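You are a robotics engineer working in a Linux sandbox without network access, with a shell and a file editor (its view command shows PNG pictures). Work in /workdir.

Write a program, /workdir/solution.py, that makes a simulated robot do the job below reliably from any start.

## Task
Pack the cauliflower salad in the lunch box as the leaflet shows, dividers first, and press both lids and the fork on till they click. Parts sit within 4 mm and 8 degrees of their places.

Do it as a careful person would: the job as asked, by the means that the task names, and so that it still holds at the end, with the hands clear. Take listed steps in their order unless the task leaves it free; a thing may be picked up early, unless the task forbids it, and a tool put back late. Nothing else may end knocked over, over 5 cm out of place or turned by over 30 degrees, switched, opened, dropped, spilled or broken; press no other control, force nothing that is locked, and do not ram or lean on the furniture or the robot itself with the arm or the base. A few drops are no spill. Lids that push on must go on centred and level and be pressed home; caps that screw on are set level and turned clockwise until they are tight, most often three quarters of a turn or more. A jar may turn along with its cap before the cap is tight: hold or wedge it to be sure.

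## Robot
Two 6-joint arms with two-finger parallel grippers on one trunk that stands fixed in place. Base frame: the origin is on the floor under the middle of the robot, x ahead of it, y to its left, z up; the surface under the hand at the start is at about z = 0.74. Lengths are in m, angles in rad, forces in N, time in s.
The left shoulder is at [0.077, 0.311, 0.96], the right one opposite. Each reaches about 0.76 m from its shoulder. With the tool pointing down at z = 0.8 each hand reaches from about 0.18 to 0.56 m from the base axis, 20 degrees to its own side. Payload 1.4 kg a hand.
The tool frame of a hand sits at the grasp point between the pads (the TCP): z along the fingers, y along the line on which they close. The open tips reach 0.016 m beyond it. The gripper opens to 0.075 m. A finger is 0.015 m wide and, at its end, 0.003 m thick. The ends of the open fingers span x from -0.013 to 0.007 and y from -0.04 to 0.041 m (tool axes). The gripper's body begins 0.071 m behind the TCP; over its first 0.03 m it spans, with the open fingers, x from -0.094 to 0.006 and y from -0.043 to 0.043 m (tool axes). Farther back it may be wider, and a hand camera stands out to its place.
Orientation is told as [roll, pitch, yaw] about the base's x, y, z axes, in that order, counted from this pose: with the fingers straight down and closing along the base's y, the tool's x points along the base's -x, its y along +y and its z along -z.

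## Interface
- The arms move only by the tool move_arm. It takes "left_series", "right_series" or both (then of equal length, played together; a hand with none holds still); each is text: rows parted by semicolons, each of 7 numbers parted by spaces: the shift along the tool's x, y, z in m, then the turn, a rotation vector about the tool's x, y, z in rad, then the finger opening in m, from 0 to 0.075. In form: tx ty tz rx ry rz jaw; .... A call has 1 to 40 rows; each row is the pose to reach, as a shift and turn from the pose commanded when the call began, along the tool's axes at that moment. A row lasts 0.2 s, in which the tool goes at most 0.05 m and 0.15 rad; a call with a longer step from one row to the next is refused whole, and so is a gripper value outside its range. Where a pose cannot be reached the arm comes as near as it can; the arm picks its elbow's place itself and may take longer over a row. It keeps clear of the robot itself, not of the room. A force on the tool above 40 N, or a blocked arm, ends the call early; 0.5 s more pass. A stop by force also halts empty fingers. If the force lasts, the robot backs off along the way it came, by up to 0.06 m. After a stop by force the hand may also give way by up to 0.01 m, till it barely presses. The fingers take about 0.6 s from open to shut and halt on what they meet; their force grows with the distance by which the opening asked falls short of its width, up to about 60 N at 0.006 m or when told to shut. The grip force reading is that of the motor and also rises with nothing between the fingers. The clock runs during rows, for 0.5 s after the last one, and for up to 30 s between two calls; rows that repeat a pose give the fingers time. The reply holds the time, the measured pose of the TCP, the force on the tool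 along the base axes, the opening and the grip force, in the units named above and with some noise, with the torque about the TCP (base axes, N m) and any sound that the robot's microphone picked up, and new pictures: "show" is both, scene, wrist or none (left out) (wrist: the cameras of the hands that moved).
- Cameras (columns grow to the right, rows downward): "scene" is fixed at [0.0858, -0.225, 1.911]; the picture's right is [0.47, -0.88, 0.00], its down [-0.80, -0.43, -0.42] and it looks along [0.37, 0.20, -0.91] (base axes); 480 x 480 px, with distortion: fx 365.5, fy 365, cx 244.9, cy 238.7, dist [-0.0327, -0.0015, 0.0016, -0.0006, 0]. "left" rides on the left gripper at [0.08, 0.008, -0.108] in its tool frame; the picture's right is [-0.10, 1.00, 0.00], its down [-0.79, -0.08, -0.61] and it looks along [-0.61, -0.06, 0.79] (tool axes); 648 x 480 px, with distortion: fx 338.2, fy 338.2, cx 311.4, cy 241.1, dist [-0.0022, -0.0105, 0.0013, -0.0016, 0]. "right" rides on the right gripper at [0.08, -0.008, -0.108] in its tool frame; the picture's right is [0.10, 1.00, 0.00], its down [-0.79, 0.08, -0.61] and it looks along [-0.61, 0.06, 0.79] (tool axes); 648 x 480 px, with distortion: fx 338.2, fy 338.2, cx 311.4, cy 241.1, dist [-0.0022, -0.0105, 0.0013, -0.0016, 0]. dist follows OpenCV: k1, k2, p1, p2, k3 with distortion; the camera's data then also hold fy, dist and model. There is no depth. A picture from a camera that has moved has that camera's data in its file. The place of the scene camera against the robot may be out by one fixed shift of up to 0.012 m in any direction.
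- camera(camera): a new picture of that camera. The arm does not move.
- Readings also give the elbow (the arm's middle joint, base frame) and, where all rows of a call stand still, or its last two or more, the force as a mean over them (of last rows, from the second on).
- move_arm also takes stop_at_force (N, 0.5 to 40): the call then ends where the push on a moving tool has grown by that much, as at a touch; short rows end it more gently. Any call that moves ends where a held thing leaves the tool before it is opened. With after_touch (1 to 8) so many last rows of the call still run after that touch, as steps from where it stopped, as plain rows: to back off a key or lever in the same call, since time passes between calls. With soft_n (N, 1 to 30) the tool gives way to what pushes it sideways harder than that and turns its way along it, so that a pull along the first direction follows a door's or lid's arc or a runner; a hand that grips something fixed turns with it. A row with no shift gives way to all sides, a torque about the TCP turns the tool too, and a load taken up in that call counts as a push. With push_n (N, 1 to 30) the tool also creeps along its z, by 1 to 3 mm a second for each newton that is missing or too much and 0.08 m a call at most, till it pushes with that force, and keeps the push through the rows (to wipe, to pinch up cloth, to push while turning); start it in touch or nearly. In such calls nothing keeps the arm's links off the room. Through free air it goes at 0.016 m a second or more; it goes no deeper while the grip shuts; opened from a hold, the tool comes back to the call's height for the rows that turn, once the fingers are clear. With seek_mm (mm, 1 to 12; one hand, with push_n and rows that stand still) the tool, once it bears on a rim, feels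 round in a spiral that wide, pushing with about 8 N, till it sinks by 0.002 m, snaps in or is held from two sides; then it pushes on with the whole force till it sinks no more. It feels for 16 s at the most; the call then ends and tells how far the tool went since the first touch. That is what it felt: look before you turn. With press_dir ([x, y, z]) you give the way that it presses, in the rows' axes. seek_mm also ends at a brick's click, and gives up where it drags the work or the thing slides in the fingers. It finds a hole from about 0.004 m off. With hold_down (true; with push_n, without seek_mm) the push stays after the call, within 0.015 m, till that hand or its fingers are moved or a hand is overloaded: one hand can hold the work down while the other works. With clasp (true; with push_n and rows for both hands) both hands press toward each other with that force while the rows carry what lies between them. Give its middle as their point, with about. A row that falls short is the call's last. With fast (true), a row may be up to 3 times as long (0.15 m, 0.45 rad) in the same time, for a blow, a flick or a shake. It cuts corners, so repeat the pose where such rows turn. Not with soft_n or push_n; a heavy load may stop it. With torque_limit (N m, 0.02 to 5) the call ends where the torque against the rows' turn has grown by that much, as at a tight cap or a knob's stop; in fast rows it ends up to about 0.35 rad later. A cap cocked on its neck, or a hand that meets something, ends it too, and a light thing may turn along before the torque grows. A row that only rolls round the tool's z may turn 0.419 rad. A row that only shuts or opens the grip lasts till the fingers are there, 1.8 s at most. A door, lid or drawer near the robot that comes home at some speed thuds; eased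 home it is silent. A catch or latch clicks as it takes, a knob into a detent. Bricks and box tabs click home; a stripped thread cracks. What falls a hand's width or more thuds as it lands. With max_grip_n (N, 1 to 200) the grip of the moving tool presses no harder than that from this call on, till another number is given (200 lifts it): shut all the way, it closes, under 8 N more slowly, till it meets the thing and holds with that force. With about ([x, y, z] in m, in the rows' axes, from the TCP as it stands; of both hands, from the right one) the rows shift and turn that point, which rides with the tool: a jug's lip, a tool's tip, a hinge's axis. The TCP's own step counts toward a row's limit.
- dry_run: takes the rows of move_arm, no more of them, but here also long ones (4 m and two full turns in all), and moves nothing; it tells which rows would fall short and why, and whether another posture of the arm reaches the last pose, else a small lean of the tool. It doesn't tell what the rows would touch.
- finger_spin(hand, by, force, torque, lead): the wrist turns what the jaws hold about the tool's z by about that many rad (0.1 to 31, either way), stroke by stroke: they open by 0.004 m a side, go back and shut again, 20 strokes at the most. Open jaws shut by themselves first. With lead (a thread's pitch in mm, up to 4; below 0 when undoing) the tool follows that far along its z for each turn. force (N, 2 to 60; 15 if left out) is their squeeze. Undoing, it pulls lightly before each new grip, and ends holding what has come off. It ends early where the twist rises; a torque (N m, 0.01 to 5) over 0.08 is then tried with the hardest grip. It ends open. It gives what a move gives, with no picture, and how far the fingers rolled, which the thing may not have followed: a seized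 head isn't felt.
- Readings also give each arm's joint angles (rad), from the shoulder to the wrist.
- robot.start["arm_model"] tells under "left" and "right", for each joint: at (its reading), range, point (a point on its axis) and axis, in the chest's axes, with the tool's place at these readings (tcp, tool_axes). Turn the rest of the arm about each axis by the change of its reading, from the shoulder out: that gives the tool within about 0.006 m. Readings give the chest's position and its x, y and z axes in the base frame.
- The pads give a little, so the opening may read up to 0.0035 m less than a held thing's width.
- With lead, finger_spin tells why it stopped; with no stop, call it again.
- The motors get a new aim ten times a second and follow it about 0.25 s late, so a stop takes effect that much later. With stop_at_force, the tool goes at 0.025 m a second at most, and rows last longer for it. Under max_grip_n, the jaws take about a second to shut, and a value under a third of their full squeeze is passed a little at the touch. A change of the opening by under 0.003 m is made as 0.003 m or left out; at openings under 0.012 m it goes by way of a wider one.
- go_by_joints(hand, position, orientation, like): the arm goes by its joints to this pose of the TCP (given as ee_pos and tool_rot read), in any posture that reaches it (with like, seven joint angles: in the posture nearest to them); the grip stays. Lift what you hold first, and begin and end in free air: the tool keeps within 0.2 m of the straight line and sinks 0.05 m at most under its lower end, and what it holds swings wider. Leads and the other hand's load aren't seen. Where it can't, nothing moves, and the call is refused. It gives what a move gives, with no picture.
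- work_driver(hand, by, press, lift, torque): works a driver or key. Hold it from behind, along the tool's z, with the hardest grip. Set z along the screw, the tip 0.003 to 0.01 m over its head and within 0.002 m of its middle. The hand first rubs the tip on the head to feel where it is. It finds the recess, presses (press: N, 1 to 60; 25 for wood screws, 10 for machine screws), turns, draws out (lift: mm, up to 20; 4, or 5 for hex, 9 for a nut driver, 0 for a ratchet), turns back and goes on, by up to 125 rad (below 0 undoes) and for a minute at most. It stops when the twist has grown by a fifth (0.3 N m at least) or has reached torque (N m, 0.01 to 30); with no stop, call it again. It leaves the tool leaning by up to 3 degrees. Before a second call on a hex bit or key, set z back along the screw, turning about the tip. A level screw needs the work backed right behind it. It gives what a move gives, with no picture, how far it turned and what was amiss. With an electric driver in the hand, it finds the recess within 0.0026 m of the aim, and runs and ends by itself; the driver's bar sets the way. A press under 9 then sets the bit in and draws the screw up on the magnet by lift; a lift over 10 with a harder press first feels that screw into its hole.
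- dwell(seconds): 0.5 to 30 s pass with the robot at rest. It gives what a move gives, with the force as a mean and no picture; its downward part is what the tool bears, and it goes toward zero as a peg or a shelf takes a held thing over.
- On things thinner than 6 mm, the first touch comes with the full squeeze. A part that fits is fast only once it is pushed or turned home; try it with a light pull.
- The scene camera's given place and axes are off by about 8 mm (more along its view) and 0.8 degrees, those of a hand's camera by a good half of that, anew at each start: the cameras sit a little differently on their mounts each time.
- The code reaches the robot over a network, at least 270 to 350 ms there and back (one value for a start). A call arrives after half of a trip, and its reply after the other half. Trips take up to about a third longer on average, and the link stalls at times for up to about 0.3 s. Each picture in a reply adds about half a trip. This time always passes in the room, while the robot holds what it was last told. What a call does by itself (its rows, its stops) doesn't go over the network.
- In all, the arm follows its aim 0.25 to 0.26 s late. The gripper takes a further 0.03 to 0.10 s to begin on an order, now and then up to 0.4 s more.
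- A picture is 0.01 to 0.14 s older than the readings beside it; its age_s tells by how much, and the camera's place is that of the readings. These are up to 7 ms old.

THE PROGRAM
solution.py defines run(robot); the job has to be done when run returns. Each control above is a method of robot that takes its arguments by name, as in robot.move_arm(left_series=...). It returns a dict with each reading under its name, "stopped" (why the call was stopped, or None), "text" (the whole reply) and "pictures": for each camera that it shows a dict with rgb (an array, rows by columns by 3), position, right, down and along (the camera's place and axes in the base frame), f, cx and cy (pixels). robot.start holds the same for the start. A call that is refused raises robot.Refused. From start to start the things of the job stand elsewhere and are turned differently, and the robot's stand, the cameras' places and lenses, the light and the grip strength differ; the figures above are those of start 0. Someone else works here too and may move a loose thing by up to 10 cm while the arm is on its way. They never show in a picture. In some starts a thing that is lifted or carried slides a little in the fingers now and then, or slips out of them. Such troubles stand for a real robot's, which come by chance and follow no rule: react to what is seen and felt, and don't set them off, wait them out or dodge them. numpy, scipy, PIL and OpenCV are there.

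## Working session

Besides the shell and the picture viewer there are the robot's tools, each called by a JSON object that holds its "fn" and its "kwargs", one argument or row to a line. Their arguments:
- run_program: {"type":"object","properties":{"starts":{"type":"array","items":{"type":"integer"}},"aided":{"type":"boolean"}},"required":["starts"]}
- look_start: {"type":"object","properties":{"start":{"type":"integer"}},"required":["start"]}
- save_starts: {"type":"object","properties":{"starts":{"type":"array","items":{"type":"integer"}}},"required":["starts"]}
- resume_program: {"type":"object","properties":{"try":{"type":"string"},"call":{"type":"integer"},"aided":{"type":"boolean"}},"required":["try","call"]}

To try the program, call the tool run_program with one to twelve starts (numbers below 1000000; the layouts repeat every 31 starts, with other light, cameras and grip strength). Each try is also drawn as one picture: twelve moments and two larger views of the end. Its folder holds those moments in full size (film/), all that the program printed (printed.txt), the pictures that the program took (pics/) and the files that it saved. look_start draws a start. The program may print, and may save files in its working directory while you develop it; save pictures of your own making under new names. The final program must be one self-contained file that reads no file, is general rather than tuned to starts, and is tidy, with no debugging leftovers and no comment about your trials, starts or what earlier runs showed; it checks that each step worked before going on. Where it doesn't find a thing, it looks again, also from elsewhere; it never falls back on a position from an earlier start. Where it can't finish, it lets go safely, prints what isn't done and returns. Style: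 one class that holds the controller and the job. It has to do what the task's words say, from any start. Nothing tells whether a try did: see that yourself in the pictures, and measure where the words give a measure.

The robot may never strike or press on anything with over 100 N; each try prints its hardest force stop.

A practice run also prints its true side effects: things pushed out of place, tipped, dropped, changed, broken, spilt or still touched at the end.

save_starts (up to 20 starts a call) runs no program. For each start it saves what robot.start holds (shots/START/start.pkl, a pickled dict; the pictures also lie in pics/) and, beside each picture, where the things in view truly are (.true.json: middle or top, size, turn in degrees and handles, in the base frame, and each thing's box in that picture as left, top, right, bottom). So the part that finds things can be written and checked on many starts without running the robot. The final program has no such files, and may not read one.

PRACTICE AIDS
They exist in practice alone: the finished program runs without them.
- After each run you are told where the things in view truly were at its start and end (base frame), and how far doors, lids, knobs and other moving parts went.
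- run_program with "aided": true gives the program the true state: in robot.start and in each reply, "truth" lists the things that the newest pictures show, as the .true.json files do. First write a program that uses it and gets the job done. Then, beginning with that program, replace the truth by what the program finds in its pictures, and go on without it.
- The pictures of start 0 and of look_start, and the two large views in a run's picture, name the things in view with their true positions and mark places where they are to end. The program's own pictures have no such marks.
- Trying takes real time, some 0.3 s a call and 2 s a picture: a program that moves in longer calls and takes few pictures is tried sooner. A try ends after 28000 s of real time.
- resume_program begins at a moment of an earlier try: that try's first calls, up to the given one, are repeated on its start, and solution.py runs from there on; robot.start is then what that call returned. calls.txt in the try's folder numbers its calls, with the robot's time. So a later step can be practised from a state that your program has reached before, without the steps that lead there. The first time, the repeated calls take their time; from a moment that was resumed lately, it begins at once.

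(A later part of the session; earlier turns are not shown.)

{"fn": "run_program", "kwargs": {
  "starts": [31,32,33,34],
  "aided": true
}}

```text
start 31: the program ran to its end; ended at 3302 s after 1280 calls; force stops 0; side effects: none; picture: runs/024_start31/film.png
truly, at the start (base frame, m): lunch box middle [0.498, -0.164, 0.765], turned -95.0 degrees; divider middle [0.393, -0.415, 0.767], turned -89.0 degrees; divider middle [0.437, -0.414, 0.767], turned -89.0 degrees; raw floret middle [0.479, 0.011, 0.757], turned 40.0 degrees; raw floret middle [0.44, 0.287, 0.765], turned -91.0 degrees; raw floret middle [0.376, 0.167, 0.757], turned -109.0 degrees; raw floret middle [0.5, 0.384, 0.757], turned 34.0 degrees; raw floret middle [0.548, 0.207, 0.765], turned 98.0 degrees; raw floret middle [0.38, 0.013, 0.757], turned -163.0 degrees; cucumber chunk middle [0.639, 0.374, 0.752], turned -89.0 degrees; cucumber chunk middle [0.668, 0.283, 0.759], turned -31.0 degrees; cucumber chunk middle [0.624, 0.131, 0.76], turned -28.0 degrees; sweet corn cup middle [0.362, 0.093, 0.759], turned 11.0 degrees; dressing pot middle [0.349, 0.384, 0.758], turned -80.0 degrees; dressing pot lid middle [0.367, 0.252, 0.746], turned -86.0 degrees; lunch box lid middle [0.584, -0.487, 0.754], turned -90.0 degrees
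truly, at the end (base frame, m): lunch box middle [0.507, -0.156, 0.765], turned -98.0 degrees; divider middle [0.5, -0.201, 0.766], turned -8.0 degrees; divider middle [0.508, -0.146, 0.766], turned -8.0 degrees; raw floret middle [0.569, -0.079, 0.761], turned 63.0 degrees; raw floret middle [0.46, -0.111, 0.761], turned -11.0 degrees; raw floret middle [0.512, -0.118, 0.761], turned -57.0 degrees; raw floret middle [0.52, -0.067, 0.761], turned -26.0 degrees; raw floret middle [0.466, -0.061, 0.761], turned 76.0 degrees; raw floret middle [0.564, -0.123, 0.761], turned -96.0 degrees; cucumber chunk middle [0.639, 0.374, 0.752], turned -89.0 degrees; cucumber chunk middle [0.668, 0.283, 0.759], turned -31.0 degrees; cucumber chunk middle [0.624, 0.131, 0.76], turned -28.0 degrees; sweet corn cup middle [0.362, 0.093, 0.759], turned 11.0 degrees; dressing pot middle [0.349, 0.384, 0.758], turned -80.0 degrees; dressing pot lid middle [0.367, 0.252, 0.746], turned -86.0 degrees; lunch box lid middle [0.584, -0.487, 0.754], turned -90.0 degrees
]
889   studied [0.03, 0.1] e[5.0, -0.1, -1.3] t22/22
889 STUDY cucumber chunk [0.669 0.283]
896 SURVEY
915   missing [] unsure ['cucumber chunk', 'cucumber chunk']
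915   studied [0.0, 0.0] e[5.4, 0.1, -1.7] t22/22
915 STUDY cucumber chunk [0.671 0.283]
922 SURVEY
941   missing [] unsure ['cucumber chunk', 'cucumber chunk']
941   studied [0.0, 0.0] e[7.7, -0.0, -3.4] t22/22
941 STUDY cucumber chunk [0.668 0.283]
948 SURVEY
967   missing [] unsure ['cucumber chunk']
967   studied [0.1, 0.0] e[5.1, -0.2, -1.8] t23/22
967 STUDY cucumber chunk [0.669 0.283]
974 SURVEY
993   missing [] unsure ['cucumber chunk']
993   studied [0.0, 0.0] e[5.9, 0.1, -2.3] t22/22
993 STUDY cucumber chunk [0.667 0.283]
1000 SURVEY
1019   missing [] unsure ['cucumber chunk']
1019   studied [0.0, 0.0] e[3.8, 0.0, -0.7] t22/22
1019 STUDY cucumber chunk [0.668 0.283]
1026 SURVEY
1045   missing [] unsure ['cucumber chunk', 'cucumber chunk']
1045   studied [0.0, 0.0] e[4.8, 0.1, -1.1] t22/22
1045 STUDY cucumber chunk [0.672 0.283]
1052 SURVEY
1071   missing [] unsure ['cucumber chunk', 'cucumber chunk']
1071   studied [0.03, 0.1] e[8.5, -0.1, -3.2] t21/22
1071 STUDY cucumber chunk [0.668 0.283]
1078 SURVEY
1097   missing [] unsure ['cucumber chunk']
1097   studied [0.03, 0.12] e[5.0, -0.1, -1.5] t22/22
1097 STUDY cucumber chunk [0.667 0.283]
1104 SURVEY
1123   missing [] unsure ['cucumber chunk']
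1123   studied [0.0, 0.0] e[3.7, -0.3, -0.8] t23/22
1123 STUDY cucumber chunk [0.668 0.283]
1130 SURVEY
1149   missing [] unsure ['cucumber chunk']
1149   studied [0.0, 0.0] e[4.9, -0.3, -1.7] t22/22
1149 STUDY cucumber chunk [0.67  0.283]
1156 SURVEY
1175   missing [] unsure ['cucumber chunk']
1175   studied [0.04, 0.12] e[6.8, -0.1, -2.5] t22/22
1175 STUDY cucumber chunk [0.667 0.283]
1182 SURVEY
1201   missing [] unsure ['cucumber chunk', 'cucumber chunk']
1201   studied [0.03, 0.12] e[4.2, 0.3, -1.1] t23/22
1201 STUDY cucumber chunk [0.669 0.283]
1208 SURVEY
1227   missing [] unsure ['cucumber chunk']
1227   studied [0.0, 0.0] e[5.2, -0.2, -1.5] t21/22
1227 STUDY cucumber chunk [0.67  0.283]
1234 SURVEY
1253   missing [] unsure ['cucumber chunk']
1253   studied [0.0, 0.0] e[6.6, 0.0, -2.7] t21/22
1253 STUDY cucumber chunk [0.668 0.283]
1260 SURVEY
1279   missing [] unsure ['cucumber chunk']
1279   studied [0.0, 0.0] e[4.4, -0.0, -1.3] t22/22
Stopped: a cucumber chunk is not in its place
Not done: cucumber chunk, corn cup, dressing pot, dressing pot lid, lunch box lid, fork
1280 END 2231 364

start 32: the program ran to its end; ended at 2339 s after 1011 calls; force stops 0; side effects: none; picture: runs/024_start32/film.png
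truly, at the start (base frame, m): lunch box middle [0.491, 0.037, 0.765], turned -94.0 degrees; divider middle [0.343, -0.198, 0.767], turned -93.0 degrees; divider middle [0.387, -0.2, 0.767], turned -93.0 degrees; raw floret middle [0.518, 0.527, 0.757], turned 27.0 degrees; raw floret middle [0.518, 0.353, 0.765], turned 53.0 degrees; raw floret middle [0.624, 0.433, 0.765], turned 4.0 degrees; raw floret middle [0.36, 0.514, 0.757], turned -110.0 degrees; raw floret middle [0.635, 0.512, 0.757], turned -32.0 degrees; raw floret middle [0.655, 0.352, 0.765], turned 83.0 degrees; cucumber chunk middle [0.442, 0.527, 0.752], turned -43.0 degrees; cucumber chunk middle [0.452, 0.258, 0.76], turned 40.0 degrees; cucumber chunk middle [0.54, 0.277, 0.76], turned -6.0 degrees; sweet corn cup middle [0.332, 0.196, 0.759], turned -136.0 degrees; dressing pot middle [0.344, 0.301, 0.758], turned -79.0 degrees; dressing pot lid middle [0.358, 0.426, 0.746], turned -38.0 degrees; lunch box lid middle [0.552, -0.372, 0.754], turned -89.0 degrees
truly, at the end (base frame, m): lunch box middle [0.524, 0.027, 0.765], turned -90.0 degrees; divider middle [0.523, 0.038, 0.766], turned 0.0 degrees; divider middle [0.524, -0.019, 0.766], turned 180.0 degrees; raw floret middle [0.473, 0.066, 0.761], turned -66.0 degrees; raw floret middle [0.576, 0.118, 0.761], turned -51.0 degrees; raw floret middle [0.472, 0.117, 0.761], turned -132.0 degrees; raw floret middle [0.524, 0.115, 0.761], turned 158.0 degrees; raw floret middle [0.524, 0.066, 0.761], turned -130.0 degrees; raw floret middle [0.575, 0.065, 0.761], turned -12.0 degrees; cucumber chunk middle [0.524, 0.009, 0.756], turned -74.0 degrees; cucumber chunk middle [0.573, 0.011, 0.756], turned 57.0 degrees; cucumber chunk middle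 [0.474, 0.008, 0.756], turned -5.0 degrees; sweet corn cup middle [0.484, -0.054, 0.763], turned -77.0 degrees; dressing pot lid middle [0.564, -0.055, 0.778], turned -175.0 degrees; lunch box lid middle [0.524, 0.027, 0.797], turned -90.0 degrees; picnic fork middle [0.524, 0.021, 0.812], turned -90.0 degrees
TRUE[-1.2, 0.6, 0.3] t0
910   confirm floret 3 sc0.97 seen1.00 d [-0.1, 0.1, 0.2] est[0.2, -0.4, 0.5] t0 TRUE[-0.1, -0.3, 0.3] t0
910   confirm floret 3 sc0.91 seen1.00 d [0.0, 0.2, 0.1] est[0.8, -0.8, 0.6] t0 TRUE[-0.1, -0.4, 0.3] t0
910   confirm floret 3 sc0.94 seen0.97 d [-0.0, -0.1, 0.1] est[1.6, -1.2, 0.1] t0 TRUE[-0.1, -1.1, 0.3] t0
910   confirm floret 3 sc0.97 seen0.97 d [-0.1, -0.0, 0.2] est[0.3, -1.0, 0.7] t0 TRUE[-0.2, -0.3, 0.3] t0
910 DONE floret
910 INSPECT 3
916   confirm cucumber 3 sc0.74 seen0.76 d [-0.4, -0.0, -0.2] est[-0.2, -0.4, -0.2] t1 TRUE[-1.0, 0.2, -0.0] t0
916   confirm cucumber 3 sc0.72 seen0.77 d [-0.6, -0.0, -0.1] est[1.5, -1.7, 0.0] t1 TRUE[1.1, -0.9, -0.0] t0
916   confirm cucumber 3 sc0.84 seen0.72 d [-0.5, -0.0, -0.1] est[-2.0, 1.3, -0.3] t0 TRUE[-2.0, 1.3, -0.0] t0
916 DONE cucumber chunk
916 PICK lunch box lid [ 0.554 -0.372] right cost0.9 direct
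919   confirm lunch bo 1 sc0.84 seen0.60 d [1.1, -1.4, -1.0] e[3.2, -1.8, -0.9] t0/0
928   down [1.6, -0.2, 2.3] [-0.7, 0.3, -0.3] att [2.0, 37.0, 0.0] F [-1.0, 0.0, 3.0]
932   grip sc0.78 seen0.53 w 59.8 d [1.1, 0.3, 0.1] [-0.2, -0.5, 0.1] e[2.8, -2.7, -1.8] t0/0
942   box sh0.94 seen0.02 d [0.6, -1.2, -0.4] 0.2 z -0.4 e [2.4, -1.8]
943   down [-1.0, -0.8, 0.5] [0.5, 0.5, 0.2] att [0.0, 37.0, -0.0] F [2.0, 2.0, 3.0]
943   let go est[-1.2, -0.7, 1.5] t0 F [2.0, 2.0, 3.0]
945 PRESS lunch box lid
949   confirm lunch bo 1 sc0.94 seen0.73 d [-0.4, -0.2, 0.8] est[-0.4, -0.2, 0.8] t0 TRUE[0.0, 0.0, 2.5] t0
953   down [-1.2, 0.0, 1.4] [-0.1, 0.6, -0.1] att [0.0, 26.0, 0.0] F [4.0, -3.0, 7.0]
   ! 959 move_arm ['heard: snap']
961   pressed 19 True
961 DONE lunch box lid
961 PICK fork [0.333 0.019] left cost1.2 direct
963   confirm fork 1 sc0.87 seen0.86 d [-0.2, -1.1, -0.1] 
972   down [1.5, -1.1, 1.8] [0.4, 0.1, 0.2] att [-90.0, 22.0, 0.0] F [-0.0, 1.0, 3.0]
976   grip sc0.68 seen0.90 w 13.1 d [-0.3, -0.2, 0.5] [0.0, -0.3, 0.0] 
987   down [0.4, -0.5, 2.1] [-0.4, -0.1, -0.1] att [-90.0, 22.0, -0.0] F [1.0, -0.0, 2.0]
987   let go est[0.4, -0.6, 3.4] t0 F [1.0, -0.0, 2.0]
989 INSPECT 1
995   confirm fork 3 sc0.73 seen0.77 d [0.4, 0.0, 0.6] est[0.3, 0.1, 0.6] t1
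995 PRESS fork
998   confirm fork 1 sc0.76 seen0.53 d [-0.2, -3.9, 0.2] est[0.2, -3.8, 0.7] t1
1003   down [-1.0, -1.3, 2.9] [-2.6, 0.7, 0.8] att [-90.0, 37.0, -0.0] F [6.0, -0.0, 7.0]
   ! 1008 move_arm ['heard: snap']
1010   pressed 16 True
1010 DONE fork
The lunch box is packed and shut, with the fork on it.
1011 END 1585 87

start 33: the program ran to its end; ended at 947 s after 363 calls; force stops 0; side effects: none; picture: runs/024_start33/film.png
truly, at the start (base frame, m): lunch box middle [0.503, 0.022, 0.765], turned -90.0 degrees; divider middle [0.366, -0.209, 0.767], turned -99.0 degrees; divider middle [0.41, -0.216, 0.767], turned -99.0 degrees; raw floret middle [0.598, 0.518, 0.757], turned -85.0 degrees; raw floret middle [0.665, 0.514, 0.757], turned -67.0 degrees; raw floret middle [0.366, 0.405, 0.757], turned 89.0 degrees; raw floret middle [0.414, 0.418, 0.756], turned -88.0 degrees; raw floret middle [0.527, 0.529, 0.757], turned 65.0 degrees; raw floret middle [0.348, 0.321, 0.757], turned -36.0 degrees; cucumber chunk middle [0.51, 0.376, 0.76], turned -107.0 degrees; cucumber chunk middle [0.623, 0.422, 0.76], turned 90.0 degrees; cucumber chunk middle [0.66, 0.312, 0.76], turned -109.0 degrees; sweet corn cup middle [0.384, 0.246, 0.759], turned -85.0 degrees; dressing pot middle [0.365, 0.131, 0.758], turned -88.0 degrees; dressing pot lid middle [0.386, 0.52, 0.746], turned -176.0 degrees; lunch box lid middle [0.574, -0.437, 0.754], turned -103.0 degrees
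truly, at the end (base frame, m): lunch box middle [0.504, 0.024, 0.765], turned -90.0 degrees; divider middle [0.504, 0.035, 0.766], turned 180.0 degrees; divider middle [0.393, 0.0, 0.741], turned -88.0 degrees; raw floret middle [0.598, 0.518, 0.757], turned -85.0 degrees; raw floret middle [0.665, 0.514, 0.757], turned -67.0 degrees; raw floret middle [0.366, 0.405, 0.757], turned 89.0 degrees; raw floret middle [0.414, 0.418, 0.756], turned -88.0 degrees; raw floret middle [0.527, 0.529, 0.757], turned 65.0 degrees; raw floret middle [0.348, 0.321, 0.757], turned -36.0 degrees; cucumber chunk middle [0.51, 0.376, 0.76], turned -107.0 degrees; cucumber chunk middle [0.623, 0.422, 0.76], turned 90.0 degrees; cucumber chunk middle [0.66, 0.312, 0.76], turned -109.0 degrees; sweet corn cup middle [0.384, 0.246, 0.759], turned -85.0 degrees; dressing pot middle [0.365, 0.131, 0.758], turned -88.0 degrees; dressing pot lid middle [0.386, 0.52, 0.746], turned -176.0 degrees; lunch box lid middle [0.574, -0.437, 0.754], turned -103.0 degrees
ILED w 0.0
188 STUDY divider [ 0.564 -0.319]
194 SURVEY
214   missing [] unsure ['floret']
214   studied [0.07, 0.0] e[60.5, -354.2, 66.3] t1/0
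214 PICK divider [ 0.582 -0.326] right cost0.1 direct
216   confirm divider 1 sc0.84 seen0.65 d [0.7, 2.7, 0.0] e[78.7, -358.1, 0.9] t0/0
224   down [-0.6, -0.8, -2.1] [1.2, 0.3, -0.1] att [-14.0, 22.0, -0.0] F [-0.0, 0.0, 2.0]
226   PICK FAILED w 0.0
226 STUDY divider [ 0.582 -0.323]
232 SURVEY
252   missing [] unsure ['floret']
252   studied [0.06, 0.0] e[78.0, -358.5, 69.2] t1/0
252 PICK divider [ 0.521 -0.519] right cost0.1 direct
254   confirm divider 1 sc0.05 seen0.61 d [-0.2, -1.0, 0.0] e[128.5, -519.0, 26.0] t0/90
254   PICK FAILED w 0.0
254 STUDY divider [ 0.521 -0.519]
260   studied [0.31] e[132.9, -507.8, 26.0] t0/90
260 PICK divider [ 0.526 -0.508] right cost0.1 direct
262   confirm divider 1 sc0.00 seen0.61 d [0.0, 0.0, 0.0] e[132.9, -507.8, 26.0] t0/90
262   PICK FAILED w 0.0
262 STUDY divider [ 0.526 -0.508]
268 SURVEY
288   missing [] unsure ['floret']
288   studied [0.08, 0.0] e[132.9, -507.8, 26.0] t0/90
288 PICK divider [ 0.521 -0.518] right cost0.1 direct
290   confirm divider 1 sc0.00 seen0.56 d [0.0, 0.0, 0.0] e[128.4, -518.4, 26.0] t0/90
290   PICK FAILED w 0.0
290 STUDY divider [ 0.521 -0.518]
296   studied [0.3] e[134.2, -508.0, 25.8] t0/90
296 PICK divider [ 0.527 -0.508] right cost0.1 direct
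298   confirm divider 1 sc0.00 seen0.61 d [0.0, 0.0, 0.0] e[134.2, -508.0, 25.8] t0/90
298   PICK FAILED w 0.0
298 STUDY divider [ 0.527 -0.508]
304 SURVEY
324   missing [] unsure ['floret']
324   studied [0.08, 0.0] e[134.2, -508.0, 25.8] t0/90
324 PICK divider [ 0.521 -0.518] right cost0.1 direct
326   confirm divider 1 sc0.00 seen0.48 d [0.0, 0.0, 0.0] e[128.5, -518.5, 25.9] t0/90
326   PICK FAILED w 0.0
326 STUDY divider [ 0.521 -0.518]
332 SURVEY
352   missing [] unsure ['floret']
352   studied [0.07, 0.0] e[128.5, -518.5, 25.9] t0/90
352 PICK divider [ 0.522 -0.519] right cost0.1 direct
354   confirm divider 1 sc0.00 seen0.50 d [0.0, 0.0, 0.0] e[129.0, -519.2, 26.0] t0/90
354   PICK FAILED w 0.0
354 STUDY divider [ 0.522 -0.519]
360   studied [0.3] e[128.1, -506.6, 25.6] t0/90
360 PICK divider [ 0.521 -0.507] right cost0.1 direct
362   confirm divider 1 sc0.00 seen0.63 d [0.0, 0.0, 0.0] e[128.1, -506.6, 25.6] t0/90
362   PICK FAILED w 0.0
Stopped: a divider is not in its place
Not done: divider, floret, cucumber chunk, corn cup, dressing pot, dressing pot lid, lunch box lid, fork
363 END 651 95

start 34: the program ran to its end; ended at 1447 s after 575 calls; force stops 0; side effects: none; picture: runs/024_start34/film.png
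truly, at the start (base frame, m): lunch box middle [0.439, -0.107, 0.765], turned -96.0 degrees; divider middle [0.311, -0.358, 0.767], turned -91.0 degrees; divider middle [0.355, -0.358, 0.767], turned -91.0 degrees; raw floret middle [0.422, 0.333, 0.765], turned -90.0 degrees; raw floret middle [0.476, 0.169, 0.765], turned 92.0 degrees; raw floret middle [0.574, 0.333, 0.765], turned 4.0 degrees; raw floret middle [0.595, 0.216, 0.765], turned 97.0 degrees; raw floret middle [0.498, 0.257, 0.765], turned 98.0 degrees; raw floret middle [0.48, 0.073, 0.757], turned -132.0 degrees; cucumber chunk middle [0.297, 0.024, 0.752], turned -170.0 degrees; cucumber chunk middle [0.329, 0.419, 0.752], turned -144.0 degrees; cucumber chunk middle [0.545, 0.421, 0.752], turned -3.0 degrees; sweet corn cup middle [0.309, 0.114, 0.759], turned -125.0 degrees; dressing pot middle [0.318, 0.207, 0.758], turned -103.0 degrees; dressing pot lid middle [0.319, 0.282, 0.746], turned 93.0 degrees; lunch box lid middle [0.522, -0.444, 0.754], turned -92.0 degrees
truly, at the end (base frame, m): lunch box middle [0.452, -0.107, 0.765], turned -97.0 degrees; divider middle [0.454, -0.092, 0.766], turned 171.0 degrees; divider middle [0.34, -0.28, 0.741], turned 179.0 degrees; raw floret middle [0.422, 0.333, 0.765], turned -90.0 degrees; raw floret middle [0.476, 0.169, 0.765], turned 92.0 degrees; raw floret middle [0.574, 0.333, 0.765], turned 4.0 degrees; raw floret middle [0.595, 0.216, 0.765], turned 97.0 degrees; raw floret middle [0.498, 0.257, 0.765], turned 98.0 degrees; raw floret middle [0.48, 0.073, 0.757], turned -132.0 degrees; cucumber chunk middle [0.297, 0.024, 0.752], turned -170.0 degrees; cucumber chunk middle [0.329, 0.419, 0.752], turned -144.0 degrees; cucumber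 chunk middle [0.545, 0.421, 0.752], turned -3.0 degrees; sweet corn cup middle [0.309, 0.114, 0.759], turned -125.0 degrees; dressing pot middle [0.318, 0.207, 0.758], turned -103.0 degrees; dressing pot lid middle [0.319, 0.282, 0.746], turned 93.0 degrees; lunch box lid middle [0.522, -0.444, 0.754], turned -92.0 degrees
7.0]
366   PUT FAILED
366   PUT FAILED
366   PUT FAILED
366   PUT FAILED
366   PUT FAILED
366   PUT FAILED
366   PUT FAILED
368   grip sc0.89 seen0.28 w 2.3 d [0.1, -0.2, 0.4] [-0.0, 0.3, 0.1] e[-3.3, -0.2, 0.5] t0/6
376   down [0.8, -0.1, 4.0] [-0.3, 0.3, -0.1] att [1.0, 10.0, 0.0] F [1.0, 0.0, 7.0]
378 STUDY divider [ 0.339 -0.26 ]
384 SURVEY
404   missing [] unsure []
404   studied [0.1, 0.0] e[-1.3, 20.0, 20.8] t0/90
404 PICK divider [ 0.325 -0.283] right cost0.0 direct
406   confirm divider 1 sc0.00 seen0.80 d [0.0, 0.0, 0.0] e[-14.8, -2.8, 23.3] t0/90
406   PICK FAILED w 27.3
406 STUDY divider [ 0.325 -0.283]
412 SURVEY
432   missing [] unsure []
432   studied [0.08, 0.0] e[-14.8, -2.8, 23.3] t0/90
432 PICK divider [ 0.502 -0.545] right cost0.0 direct
434   confirm divider 1 sc0.00 seen0.78 d [0.0, 0.0, 0.0] e[162.1, -264.5, 25.9] t0/90
434   PICK FAILED w 27.3
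434 STUDY divider [ 0.502 -0.545]
440 SURVEY
460   missing [] unsure []
460   studied [0.0, 0.02] e[162.1, -264.5, 25.9] t0/90
460 PICK divider [ 0.499 -0.545] right cost0.0 direct
462   confirm divider 1 sc0.00 seen0.78 d [0.0, 0.0, 0.0] e[159.4, -264.6, 25.7] t0/90
462   PICK FAILED w 27.3
462 STUDY divider [ 0.499 -0.545]
468 SURVEY
488   missing [] unsure []
488   studied [0.0, 0.03] e[159.4, -264.6, 25.7] t0/90
488 PICK divider [ 0.501 -0.545] right cost0.0 direct
490   confirm divider 1 sc0.00 seen0.78 d [0.0, 0.0, 0.0] e[161.2, -264.7, 25.8] t0/90
490   PICK FAILED w 27.3
490 STUDY divider [ 0.501 -0.545]
496 SURVEY
516   missing [] unsure []
516   studied [0.09, 0.0] e[161.2, -264.7, 25.8] t0/90
516 PICK divider [ 0.325 -0.282] right cost0.0 direct
518   confirm divider 1 sc0.00 seen0.80 d [0.0, 0.0, 0.0] e[-15.1, -2.4, 23.0] t0/90
518   PICK FAILED w 27.3
518 STUDY divider [ 0.325 -0.282]
524 SURVEY
544   missing [] unsure []
544   studied [0.08, 0.0] e[-15.1, -2.4, 23.0] t0/90
544 PICK divider [ 0.5   -0.545] right cost0.0 direct
546   confirm divider 1 sc0.00 seen0.78 d [0.0, 0.0, 0.0] e[160.2, -264.6, 25.7] t0/90
546   PICK FAILED w 27.3
546 STUDY divider [ 0.5   -0.545]
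552 SURVEY
572   missing [] unsure []
572   studied [0.07, 0.0] e[160.2, -264.6, 25.7] t0/90
572 PICK divider [ 0.318 -0.282] right cost0.0 direct
574   confirm divider 1 sc0.00 seen0.80 d [0.0, 0.0, 0.0] e[-22.1, -2.4, 22.8] t0/90
574   PICK FAILED w 27.3
Stopped: a divider is not in its place
Not done: divider, floret, cucumber chunk, corn cup, dressing pot, dressing pot lid, lunch box lid, fork
575 END 1119 117
```

```bash
cd /workdir; head -60 runs/024_start33/printed.txt | cut -c1-170; echo ------; head -110 runs/024_start34/printed.txt | cut -c1-170
```

```text
53 SURVEY
72   missing [] unsure ['floret']
72 PICK divider [ 0.408 -0.216] right cost0.5 direct
74   confirm divider 1 sc0.91 seen0.79 d [0.3, -0.8, -0.1] e[-1.4, -1.1, 0.0] t0/0
82   down [0.5, -0.7, 0.8] [0.1, -0.2, -0.3] att [81.0, 30.0, 0.0] F [1.0, -0.0, 3.0]
86   grip sc0.94 seen0.30 w 2.6 d [0.4, 0.1, -0.1] [0.0, -0.0, 0.0] e[-2.4, 1.1, -0.7] t0/1
94   down [5.8, 3.1, 42.5] [0.9, -1.3, 0.1] att [-0.0, 30.0, -0.0] F [1.0, 1.0, 4.0]
95   PUT FAILED
97   grip sc1.00 seen0.30 w 2.6 d [0.3, -0.0, 0.2] [0.0, -0.1, 0.0] e[-3.0, 1.0, -1.0] t0/1
105   down [4.1, 3.4, 42.2] [0.8, -1.1, -0.1] att [-0.0, 30.0, -0.0] F [-1.0, -2.0, 4.0]
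106   PUT FAILED
108   grip sc0.84 seen0.30 w 2.6 d [-0.2, 0.0, -0.1] [0.0, -0.0, -0.0] e[-0.8, -1.2, -0.3] t0/1
113   down [0.8, -0.5, -0.3] [-0.2, 0.1, 0.1] att [90.0, 30.0, 0.0] F [-1.0, 0.0, 4.0]
115 STUDY divider [0.39 0.  ]
122 SURVEY
141   missing [] unsure ['floret']
141   studied [0.11, 0.0] e[-2.9, 0.0, 20.8] t0/90
141 PICK divider [ 0.366 -0.209] right cost0.5 direct
143   confirm divider 1 sc0.80 seen0.79 d [-0.1, -0.3, -0.1] e[-0.3, -0.2, -1.1] t0/0
152   down [-0.7, 0.2, -1.0] [0.6, 0.9, 0.6] att [81.0, 30.0, 0.0] F [-0.0, 0.0, 2.0]
156   grip sc0.91 seen0.30 w 2.2 d [0.3, 0.3, -0.5] [0.1, 0.2, 0.1] e[-2.1, 0.9, -1.3] t0/0
174   down [0.6, 1.3, 2.9] [0.1, -0.3, -0.2] att [0.0, 31.0, -1.0] F [1.0, 0.0, 3.0]
174   let go est[0.7, 1.3, 2.9] t0 F [1.0, 0.0, 3.0]
177   confirm divider 1 sc1.00 seen0.67 d [-1.5, -0.6, -0.2] est[-1.5, -0.7, -0.2] t0 TRUE[-0.1, -0.5, 0.3] t0
177 PICK divider [ 0.565 -0.322] right cost0.1 direct
179   confirm divider 1 sc0.74 seen0.80 d [0.4, 2.4, -0.0] e[61.6, -354.4, 0.7] t0/0
186   down [-2.3, -0.1, -3.0] [1.6, 0.8, 0.5] att [-14.0, 22.0, -0.0] F [-1.0, 0.0, 2.0]
188   PICK FAILED w 0.0
188 STUDY divider [ 0.564 -0.319]
194 SURVEY
214   missing [] unsure ['floret']
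214   studied [0.07, 0.0] e[60.5, -354.2, 66.3] t1/0
214 PICK divider [ 0.582 -0.326] right cost0.1 direct
216   confirm divider 1 sc0.84 seen0.65 d [0.7, 2.7, 0.0] e[78.7, -358.1, 0.9] t0/0
224   down [-0.6, -0.8, -2.1] [1.2, 0.3, -0.1] att [-14.0, 22.0, -0.0] F [-0.0, 0.0, 2.0]
226   PICK FAILED w 0.0
226 STUDY divider [ 0.582 -0.323]
232 SURVEY
252   missing [] unsure ['floret']
252   studied [0.06, 0.0] e[78.0, -358.5, 69.2] t1/0
252 PICK divider [ 0.521 -0.519] right cost0.1 direct
254   confirm divider 1 sc0.05 seen0.61 d [-0.2, -1.0, 0.0] e[128.5, -519.0, 26.0] t0/90
254   PICK FAILED w 0.0
254 STUDY divider [ 0.521 -0.519]
260   studied [0.31] e[132.9, -507.8, 26.0] t0/90
260 PICK divider [ 0.526 -0.508] right cost0.1 direct
262   confirm divider 1 sc0.00 seen0.61 d [0.0, 0.0, 0.0] e[132.9, -507.8, 26.0] t0/90
262   PICK FAILED w 0.0
262 STUDY divider [ 0.526 -0.508]
268 SURVEY
288   missing [] unsure ['floret']
288   studied [0.08, 0.0] e[132.9, -507.8, 26.0] t0/90
288 PICK divider [ 0.521 -0.518] right cost0.1 direct
290   confirm divider 1 sc0.00 seen0.56 d [0.0, 0.0, 0.0] e[128.4, -518.4, 26.0] t0/90
290   PICK FAILED w 0.0
290 STUDY divider [ 0.521 -0.518]
296   studied [0.3] e[134.2, -508.0, 25.8] t0/90
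296 PICK divider [ 0.527 -0.508] right cost0.1 direct
298   confirm divider 1 sc0.00 seen0.61 d [0.0, 0.0, 0.0] e[134.2, -508.0, 25.8] t0/90
298   PICK FAILED w 0.0
------
56 SURVEY
75   missing [] unsure []
75 PICK divider [ 0.355 -0.359] right cost0.0 direct
77   confirm divider 1 sc0.98 seen0.81 d [-0.4, -1.0, -0.1] e[-0.7, -1.9, -0.2] t0/0
83   down [-0.9, -0.0, -0.2] [0.1, 0.4, -0.1] att [89.0, 7.0, 0.0] F [1.0, -0.0, 3.0]
87   grip sc0.24 seen0.28 w 2.3 d [0.2, 0.8, -1.7] [0.1, 0.2, 0.1] e[-1.0, -0.2, -0.6] t0/1
93   down [1.7, 0.1, 30.8] [0.3, -0.3, 0.0] att [-7.0, 7.0, -0.0] F [1.0, -1.0, 9.0]
94   PUT FAILED
96   grip sc0.00 seen0.30 w 2.3 d [-0.1, 0.2, -0.3] [0.0, 0.1, 0.0] e[0.6, -0.8, -1.4] t0/7
104   down [0.8, 0.9, 26.7] [0.3, -0.6, 0.1] att [-7.0, 8.0, -0.0] F [1.0, -0.0, 8.0]
105   PUT FAILED
107   grip sc0.10 seen0.35 w 2.3 d [-0.3, 0.1, -0.1] [0.0, 0.1, -0.0] e[3.6, 2.5, -0.3] t0/14
112   down [-0.6, 0.4, 12.3] [0.4, -0.3, 0.2] att [90.0, 7.0, 0.0] F [0.0, -2.0, 9.0]
113   PUT FAILED
115   grip sc0.11 seen0.34 w 2.3 d [-0.4, 0.1, -0.2] [0.0, 0.1, 0.0] e[3.1, 2.1, -1.5] t0/12
121   down [-1.3, -0.7, 11.3] [-0.3, 0.3, -0.1] att [90.0, 7.0, 0.0] F [-1.0, -3.0, 9.0]
122   PUT FAILED
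124   grip sc0.09 seen0.48 w 2.3 d [-0.3, 0.1, -0.3] [0.0, 0.1, -0.0] e[3.1, 1.6, -1.2] t0/10
131   down [-0.4, -0.9, 5.6] [-0.2, 0.2, 0.0] att [90.0, 7.0, 0.0] F [-1.0, -2.0, 9.0]
132   PUT FAILED
134   grip sc0.12 seen0.48 w 2.3 d [-0.2, 0.3, -0.6] [0.0, 0.1, 0.0] e[2.5, 0.8, -0.7] t0/5
141   down [-0.5, 0.7, 4.7] [0.1, -0.2, 0.0] att [90.0, 7.0, 0.0] F [0.0, -1.0, 7.0]
143 STUDY divider [ 0.279 -0.1  ]
149   studied [0.88] e[-1.4, -0.5, 2.5] t0/0
149 PICK divider [ 0.311 -0.358] right cost0.0 direct
151   confirm divider 1 sc0.97 seen0.83 d [-4.7, 2.1, 0.2] e[-1.1, -0.2, -0.4] t0/4
159   down [-0.3, 0.0, 0.1] [0.7, -0.2, -0.2] att [87.0, 7.0, -0.0] F [1.0, -0.0, 2.0]
163   grip sc0.12 seen0.30 w 2.3 d [-0.2, 0.6, -1.2] [0.1, 0.2, 0.0] e[0.1, 0.1, -1.6] t0/1
171   down [0.8, 0.1, 1.7] [0.1, 0.1, -0.0] att [-7.0, 8.0, -0.0] F [0.0, 0.0, 2.0]
171   let go est[0.7, 0.2, 1.7] t0 F [0.0, 0.0, 2.0]
174   confirm divider 1 sc1.00 seen0.70 d [-1.0, 2.4, -0.1] est[-1.2, 2.3, -0.1] t0 TRUE[0.4, 3.6, 0.3] t0
174 INSPECT 1
180   confirm divider 3 sc0.95 seen0.69 d [0.7, 0.2, -1.0] est[-0.6, 2.6, -1.1] t0 TRUE[0.4, 3.6, 0.3] t0
180 PICK divider [ 0.276 -0.098] right cost0.0 direct
182   confirm divider 1 sc1.00 seen0.83 d [1.9, -0.4, -0.0] e[0.5, -0.9, 2.5] t0/0
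189   down [-0.5, -0.3, -0.4] [-0.5, -0.4, 0.5] att [88.0, 0.0, -0.0] F [1.0, 0.0, 3.0]
193   grip sc0.45 seen0.26 w 2.3 d [0.0, 0.8, -1.5] [0.1, 0.5, 0.1] e[-2.0, 0.1, 3.1] t0/1
198   down [0.5, 0.1, 44.3] [-0.1, -0.5, -0.1] att [-6.0, -0.0, -0.0] F [1.0, 0.0, 8.0]
199   PUT FAILED
201   grip sc0.77 seen0.28 w 2.3 d [-0.0, 0.1, -0.1] [0.0, 0.4, 0.1] e[-2.4, 0.1, 3.7] t0/2
206   down [-3.2, -0.4, 34.1] [0.3, 0.7, 0.1] att [-6.0, 0.0, 0.0] F [-1.0, -0.0, 11.0]
207   PUT FAILED
209   grip sc0.93 seen0.30 w 2.3 d [0.0, -0.2, 0.3] [-0.0, 0.3, 0.1] e[1.1, -2.4, 4.1] t0/7
217   down [-1.0, 0.0, 9.9] [-0.2, -0.1, -0.4] att [90.0, 1.0, 0.0] F [-2.0, -1.0, 7.0]
218   PUT FAILED
220   grip sc0.82 seen0.28 w 2.3 d [-0.0, 0.1, -0.1] [0.0, 0.4, 0.1] e[1.8, -0.9, 4.5] t0/4
226   down [0.2, 1.0, 8.3] [0.0, -0.3, -0.2] att [90.0, 1.0, 0.0] F [0.0, 2.0, 6.0]
227   PUT FAILED
229   grip sc0.75 seen0.43 w 2.3 d [-0.1, -0.0, -0.1] [-0.0, 0.4, 0.1] e[2.2, -0.9, 3.9] t0/4
237   down [1.7, 1.2, 8.1] [-0.0, -0.8, -0.3] att [91.0, 1.0, 0.0] F [-1.0, 1.0, 7.0]
238   PUT FAILED
240   grip sc0.76 seen0.41 w 2.3 d [0.0, -0.0, 0.1] [-0.0, 0.4, 0.1] e[1.6, -0.8, 3.3] t0/4
245   down [0.1, 0.9, 7.7] [-0.1, -0.1, 0.2] att [91.0, 2.0, 0.0] F [0.0, 1.0, 6.0]
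246   PUT FAILED
248   grip sc0.92 seen0.30 w 2.3 d [0.1, -0.2, 0.4] [-0.0, 0.3, 0.1] e[0.5, 1.1, 3.8] t0/4
255   down [0.3, 0.6, 9.1] [0.3, 0.0, 0.1] att [1.0, 2.0, 0.0] F [-1.0, -2.0, 6.0]
256   PUT FAILED
258   grip sc0.96 seen0.30 w 2.3 d [0.5, -0.1, 0.1] [-0.0, 0.2, 0.1] e[-0.2, 0.6, 4.6] t0/4
264   down [-1.5, -0.9, 8.6] [-0.4, -0.1, 0.0] att [1.0, 2.0, 0.0] F [1.0, 0.0, 6.0]
265   PUT FAILED
267   grip sc0.91 seen0.28 w 2.3 d [0.0, -0.0, 0.1] [-0.0, 0.3, 0.1] e[1.1, 0.1, 2.5] t0/4
273   down [0.1, 0.3, 7.3] [0.8, 0.3, -0.1] att [1.0, 3.0, 0.0] F [0.0, 0.0, 5.0]
274   PUT FAILED
276   grip sc0.90 seen0.30 w 2.3 d [0.3, -0.0, 0.0] [0.0, 0.1, 0.0] e[0.5, 0.7, 3.5] t0/4
281   down [-2.3, -0.9, 2.6] [-0.2, 0.3, 0.2] att [1.0, 3.0, 0.0] F [7.0, 6.0, 7.0]
283 STUDY divider [0.419 0.04 ]
290   studied [0.83] e[0.7, -1.3, -0.3] t0/0
290 PICK divider [0.416 0.037] right cost0.0 direct
293   confirm divider 1 sc1.00 seen0.81 d [-1.9, 2.8, -0.1] e[-1.1, 1.6, -0.4] t0/0
300   down [0.7, 1.0, -0.5] [0.9, 0.5, 0.0] att [-0.0, 7.0, 0.0] F [-7.0, -7.0, 1.0]
304   grip sc0.14 seen0.28 w 2.3 d [-0.1, 0.5, -1.0] [0.1, 0.1, 0.0] e[-2.9, -0.7, -0.4] t0/0
315   down [-1.2, -0.5, 37.5] [-0.1, 0.4, -0.1] att [-6.0, 7.0, -0.0] F [2.0, 0.0, 16.0]
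316   PUT FAILED
318   grip sc0.30 seen0.28 w 2.3 d [-0.2, 0.8, -1.6] [0.1, 0.3, 0.1] e[-2.9, 1.1, 0.4] t1/1
324   down [5.5, 1.6, 30.7] [-0.1, -1.8, -0.0] att [-6.0, 7.0, -0.0] F [-2.0, -1.0, 9.0]
325   PUT FAILED
327   grip sc0.93 seen0.31 w 2.3 d [-0.1, 0.2, -0.5] [0.0, 0.7, 0.1] e[1.7, -2.7, 1.8] t0/4
334   down [-0.6, -0.2, 7.6] [-0.0, 0.3, 0.1] att [90.0, 8.0, 0.0] F [1.0, 1.0, 7.0]
335   PUT FAILED
337   grip sc0.89 seen0.28 w 2.3 d [0.0, -0.1, 0.1] [0.0, 0.5, 0.1] e[1.7, -2.7, 1.8] t0/5
344   down [-0.6, 0.2, 7.2] [-0.6, -0.4, -0.4] att [90.0, 9.0, 0.0] F [1.0, 1.0, 7.0]
345   PUT FAILED
347   grip sc0.81 seen0.39 w 2.3 d [0.0, -0.1, 0.2] [0.0, 0.4, 0.1] e[2.0, -3.4, 2.0] t0/5
355   down [-1.3, -1.7, 7.0] [-0.5, 0.3, -0.0] att [90.0, 9.0, 0.0] F [-1.0, 1.0, 7.0]
356   PUT FAILED
358   grip sc0.75 seen0.41 w 2.3 d [0.0, -0.1, 0.1] [0.0, 0.4, 0.1] e[1.2, -2.6, 1.2] t0/5
365   down [-1.8, -0.6, 6.7] [-0.5, -0.0, 0.2] att [91.0, 10.0, 0.0] F [-0.0, -0.0, 7.0]
366   PUT FAILED
366   PUT FAILED
366   PUT FAILED
366   PUT FAILED
366   PUT FAILED
366   PUT FAILED
366   PUT FAILED
368   grip sc0.89 seen0.28 w 2.3 d [0.1, -0.2, 0.4] [-0.0, 0.3, 0.1] e[-3.3, -0.2, 0.5] t0/6
376   down [0.8, -0.1, 4.0] [-0.3, 0.3, -0.1] att [1.0, 10.0, 0.0] F [1.0, 0.0, 7.0]
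378 STUDY divider [ 0.339 -0.26 ]
384 SURVEY
404   missing [] unsure []
404   studied [0.1, 0.0] e[-1.3, 20.0, 20.8] t0/90
404 PICK divider [ 0.325 -0.283] right cost0.0 direct
406   confirm divider 1 sc0.00 seen0.80 d [0.0, 0.0, 0.0] e[-14.8, -2.8, 23.3] t0/90
406   PICK FAILED w 27.3
406 STUDY divider [ 0.325 -0.283]
412 SURVEY
432   missing [] unsure []
432   studied [0.08, 0.0] e[-14.8, -2.8, 23.3] t0/90
432 PICK divider [ 0.502 -0.545] right cost0.0 direct
434   confirm divider 1 sc0.00 seen0.78 d [0.0, 0.0, 0.0] e[162.1, -264.5, 25.9] t0/90
434   PICK FAILED w 27.3
```

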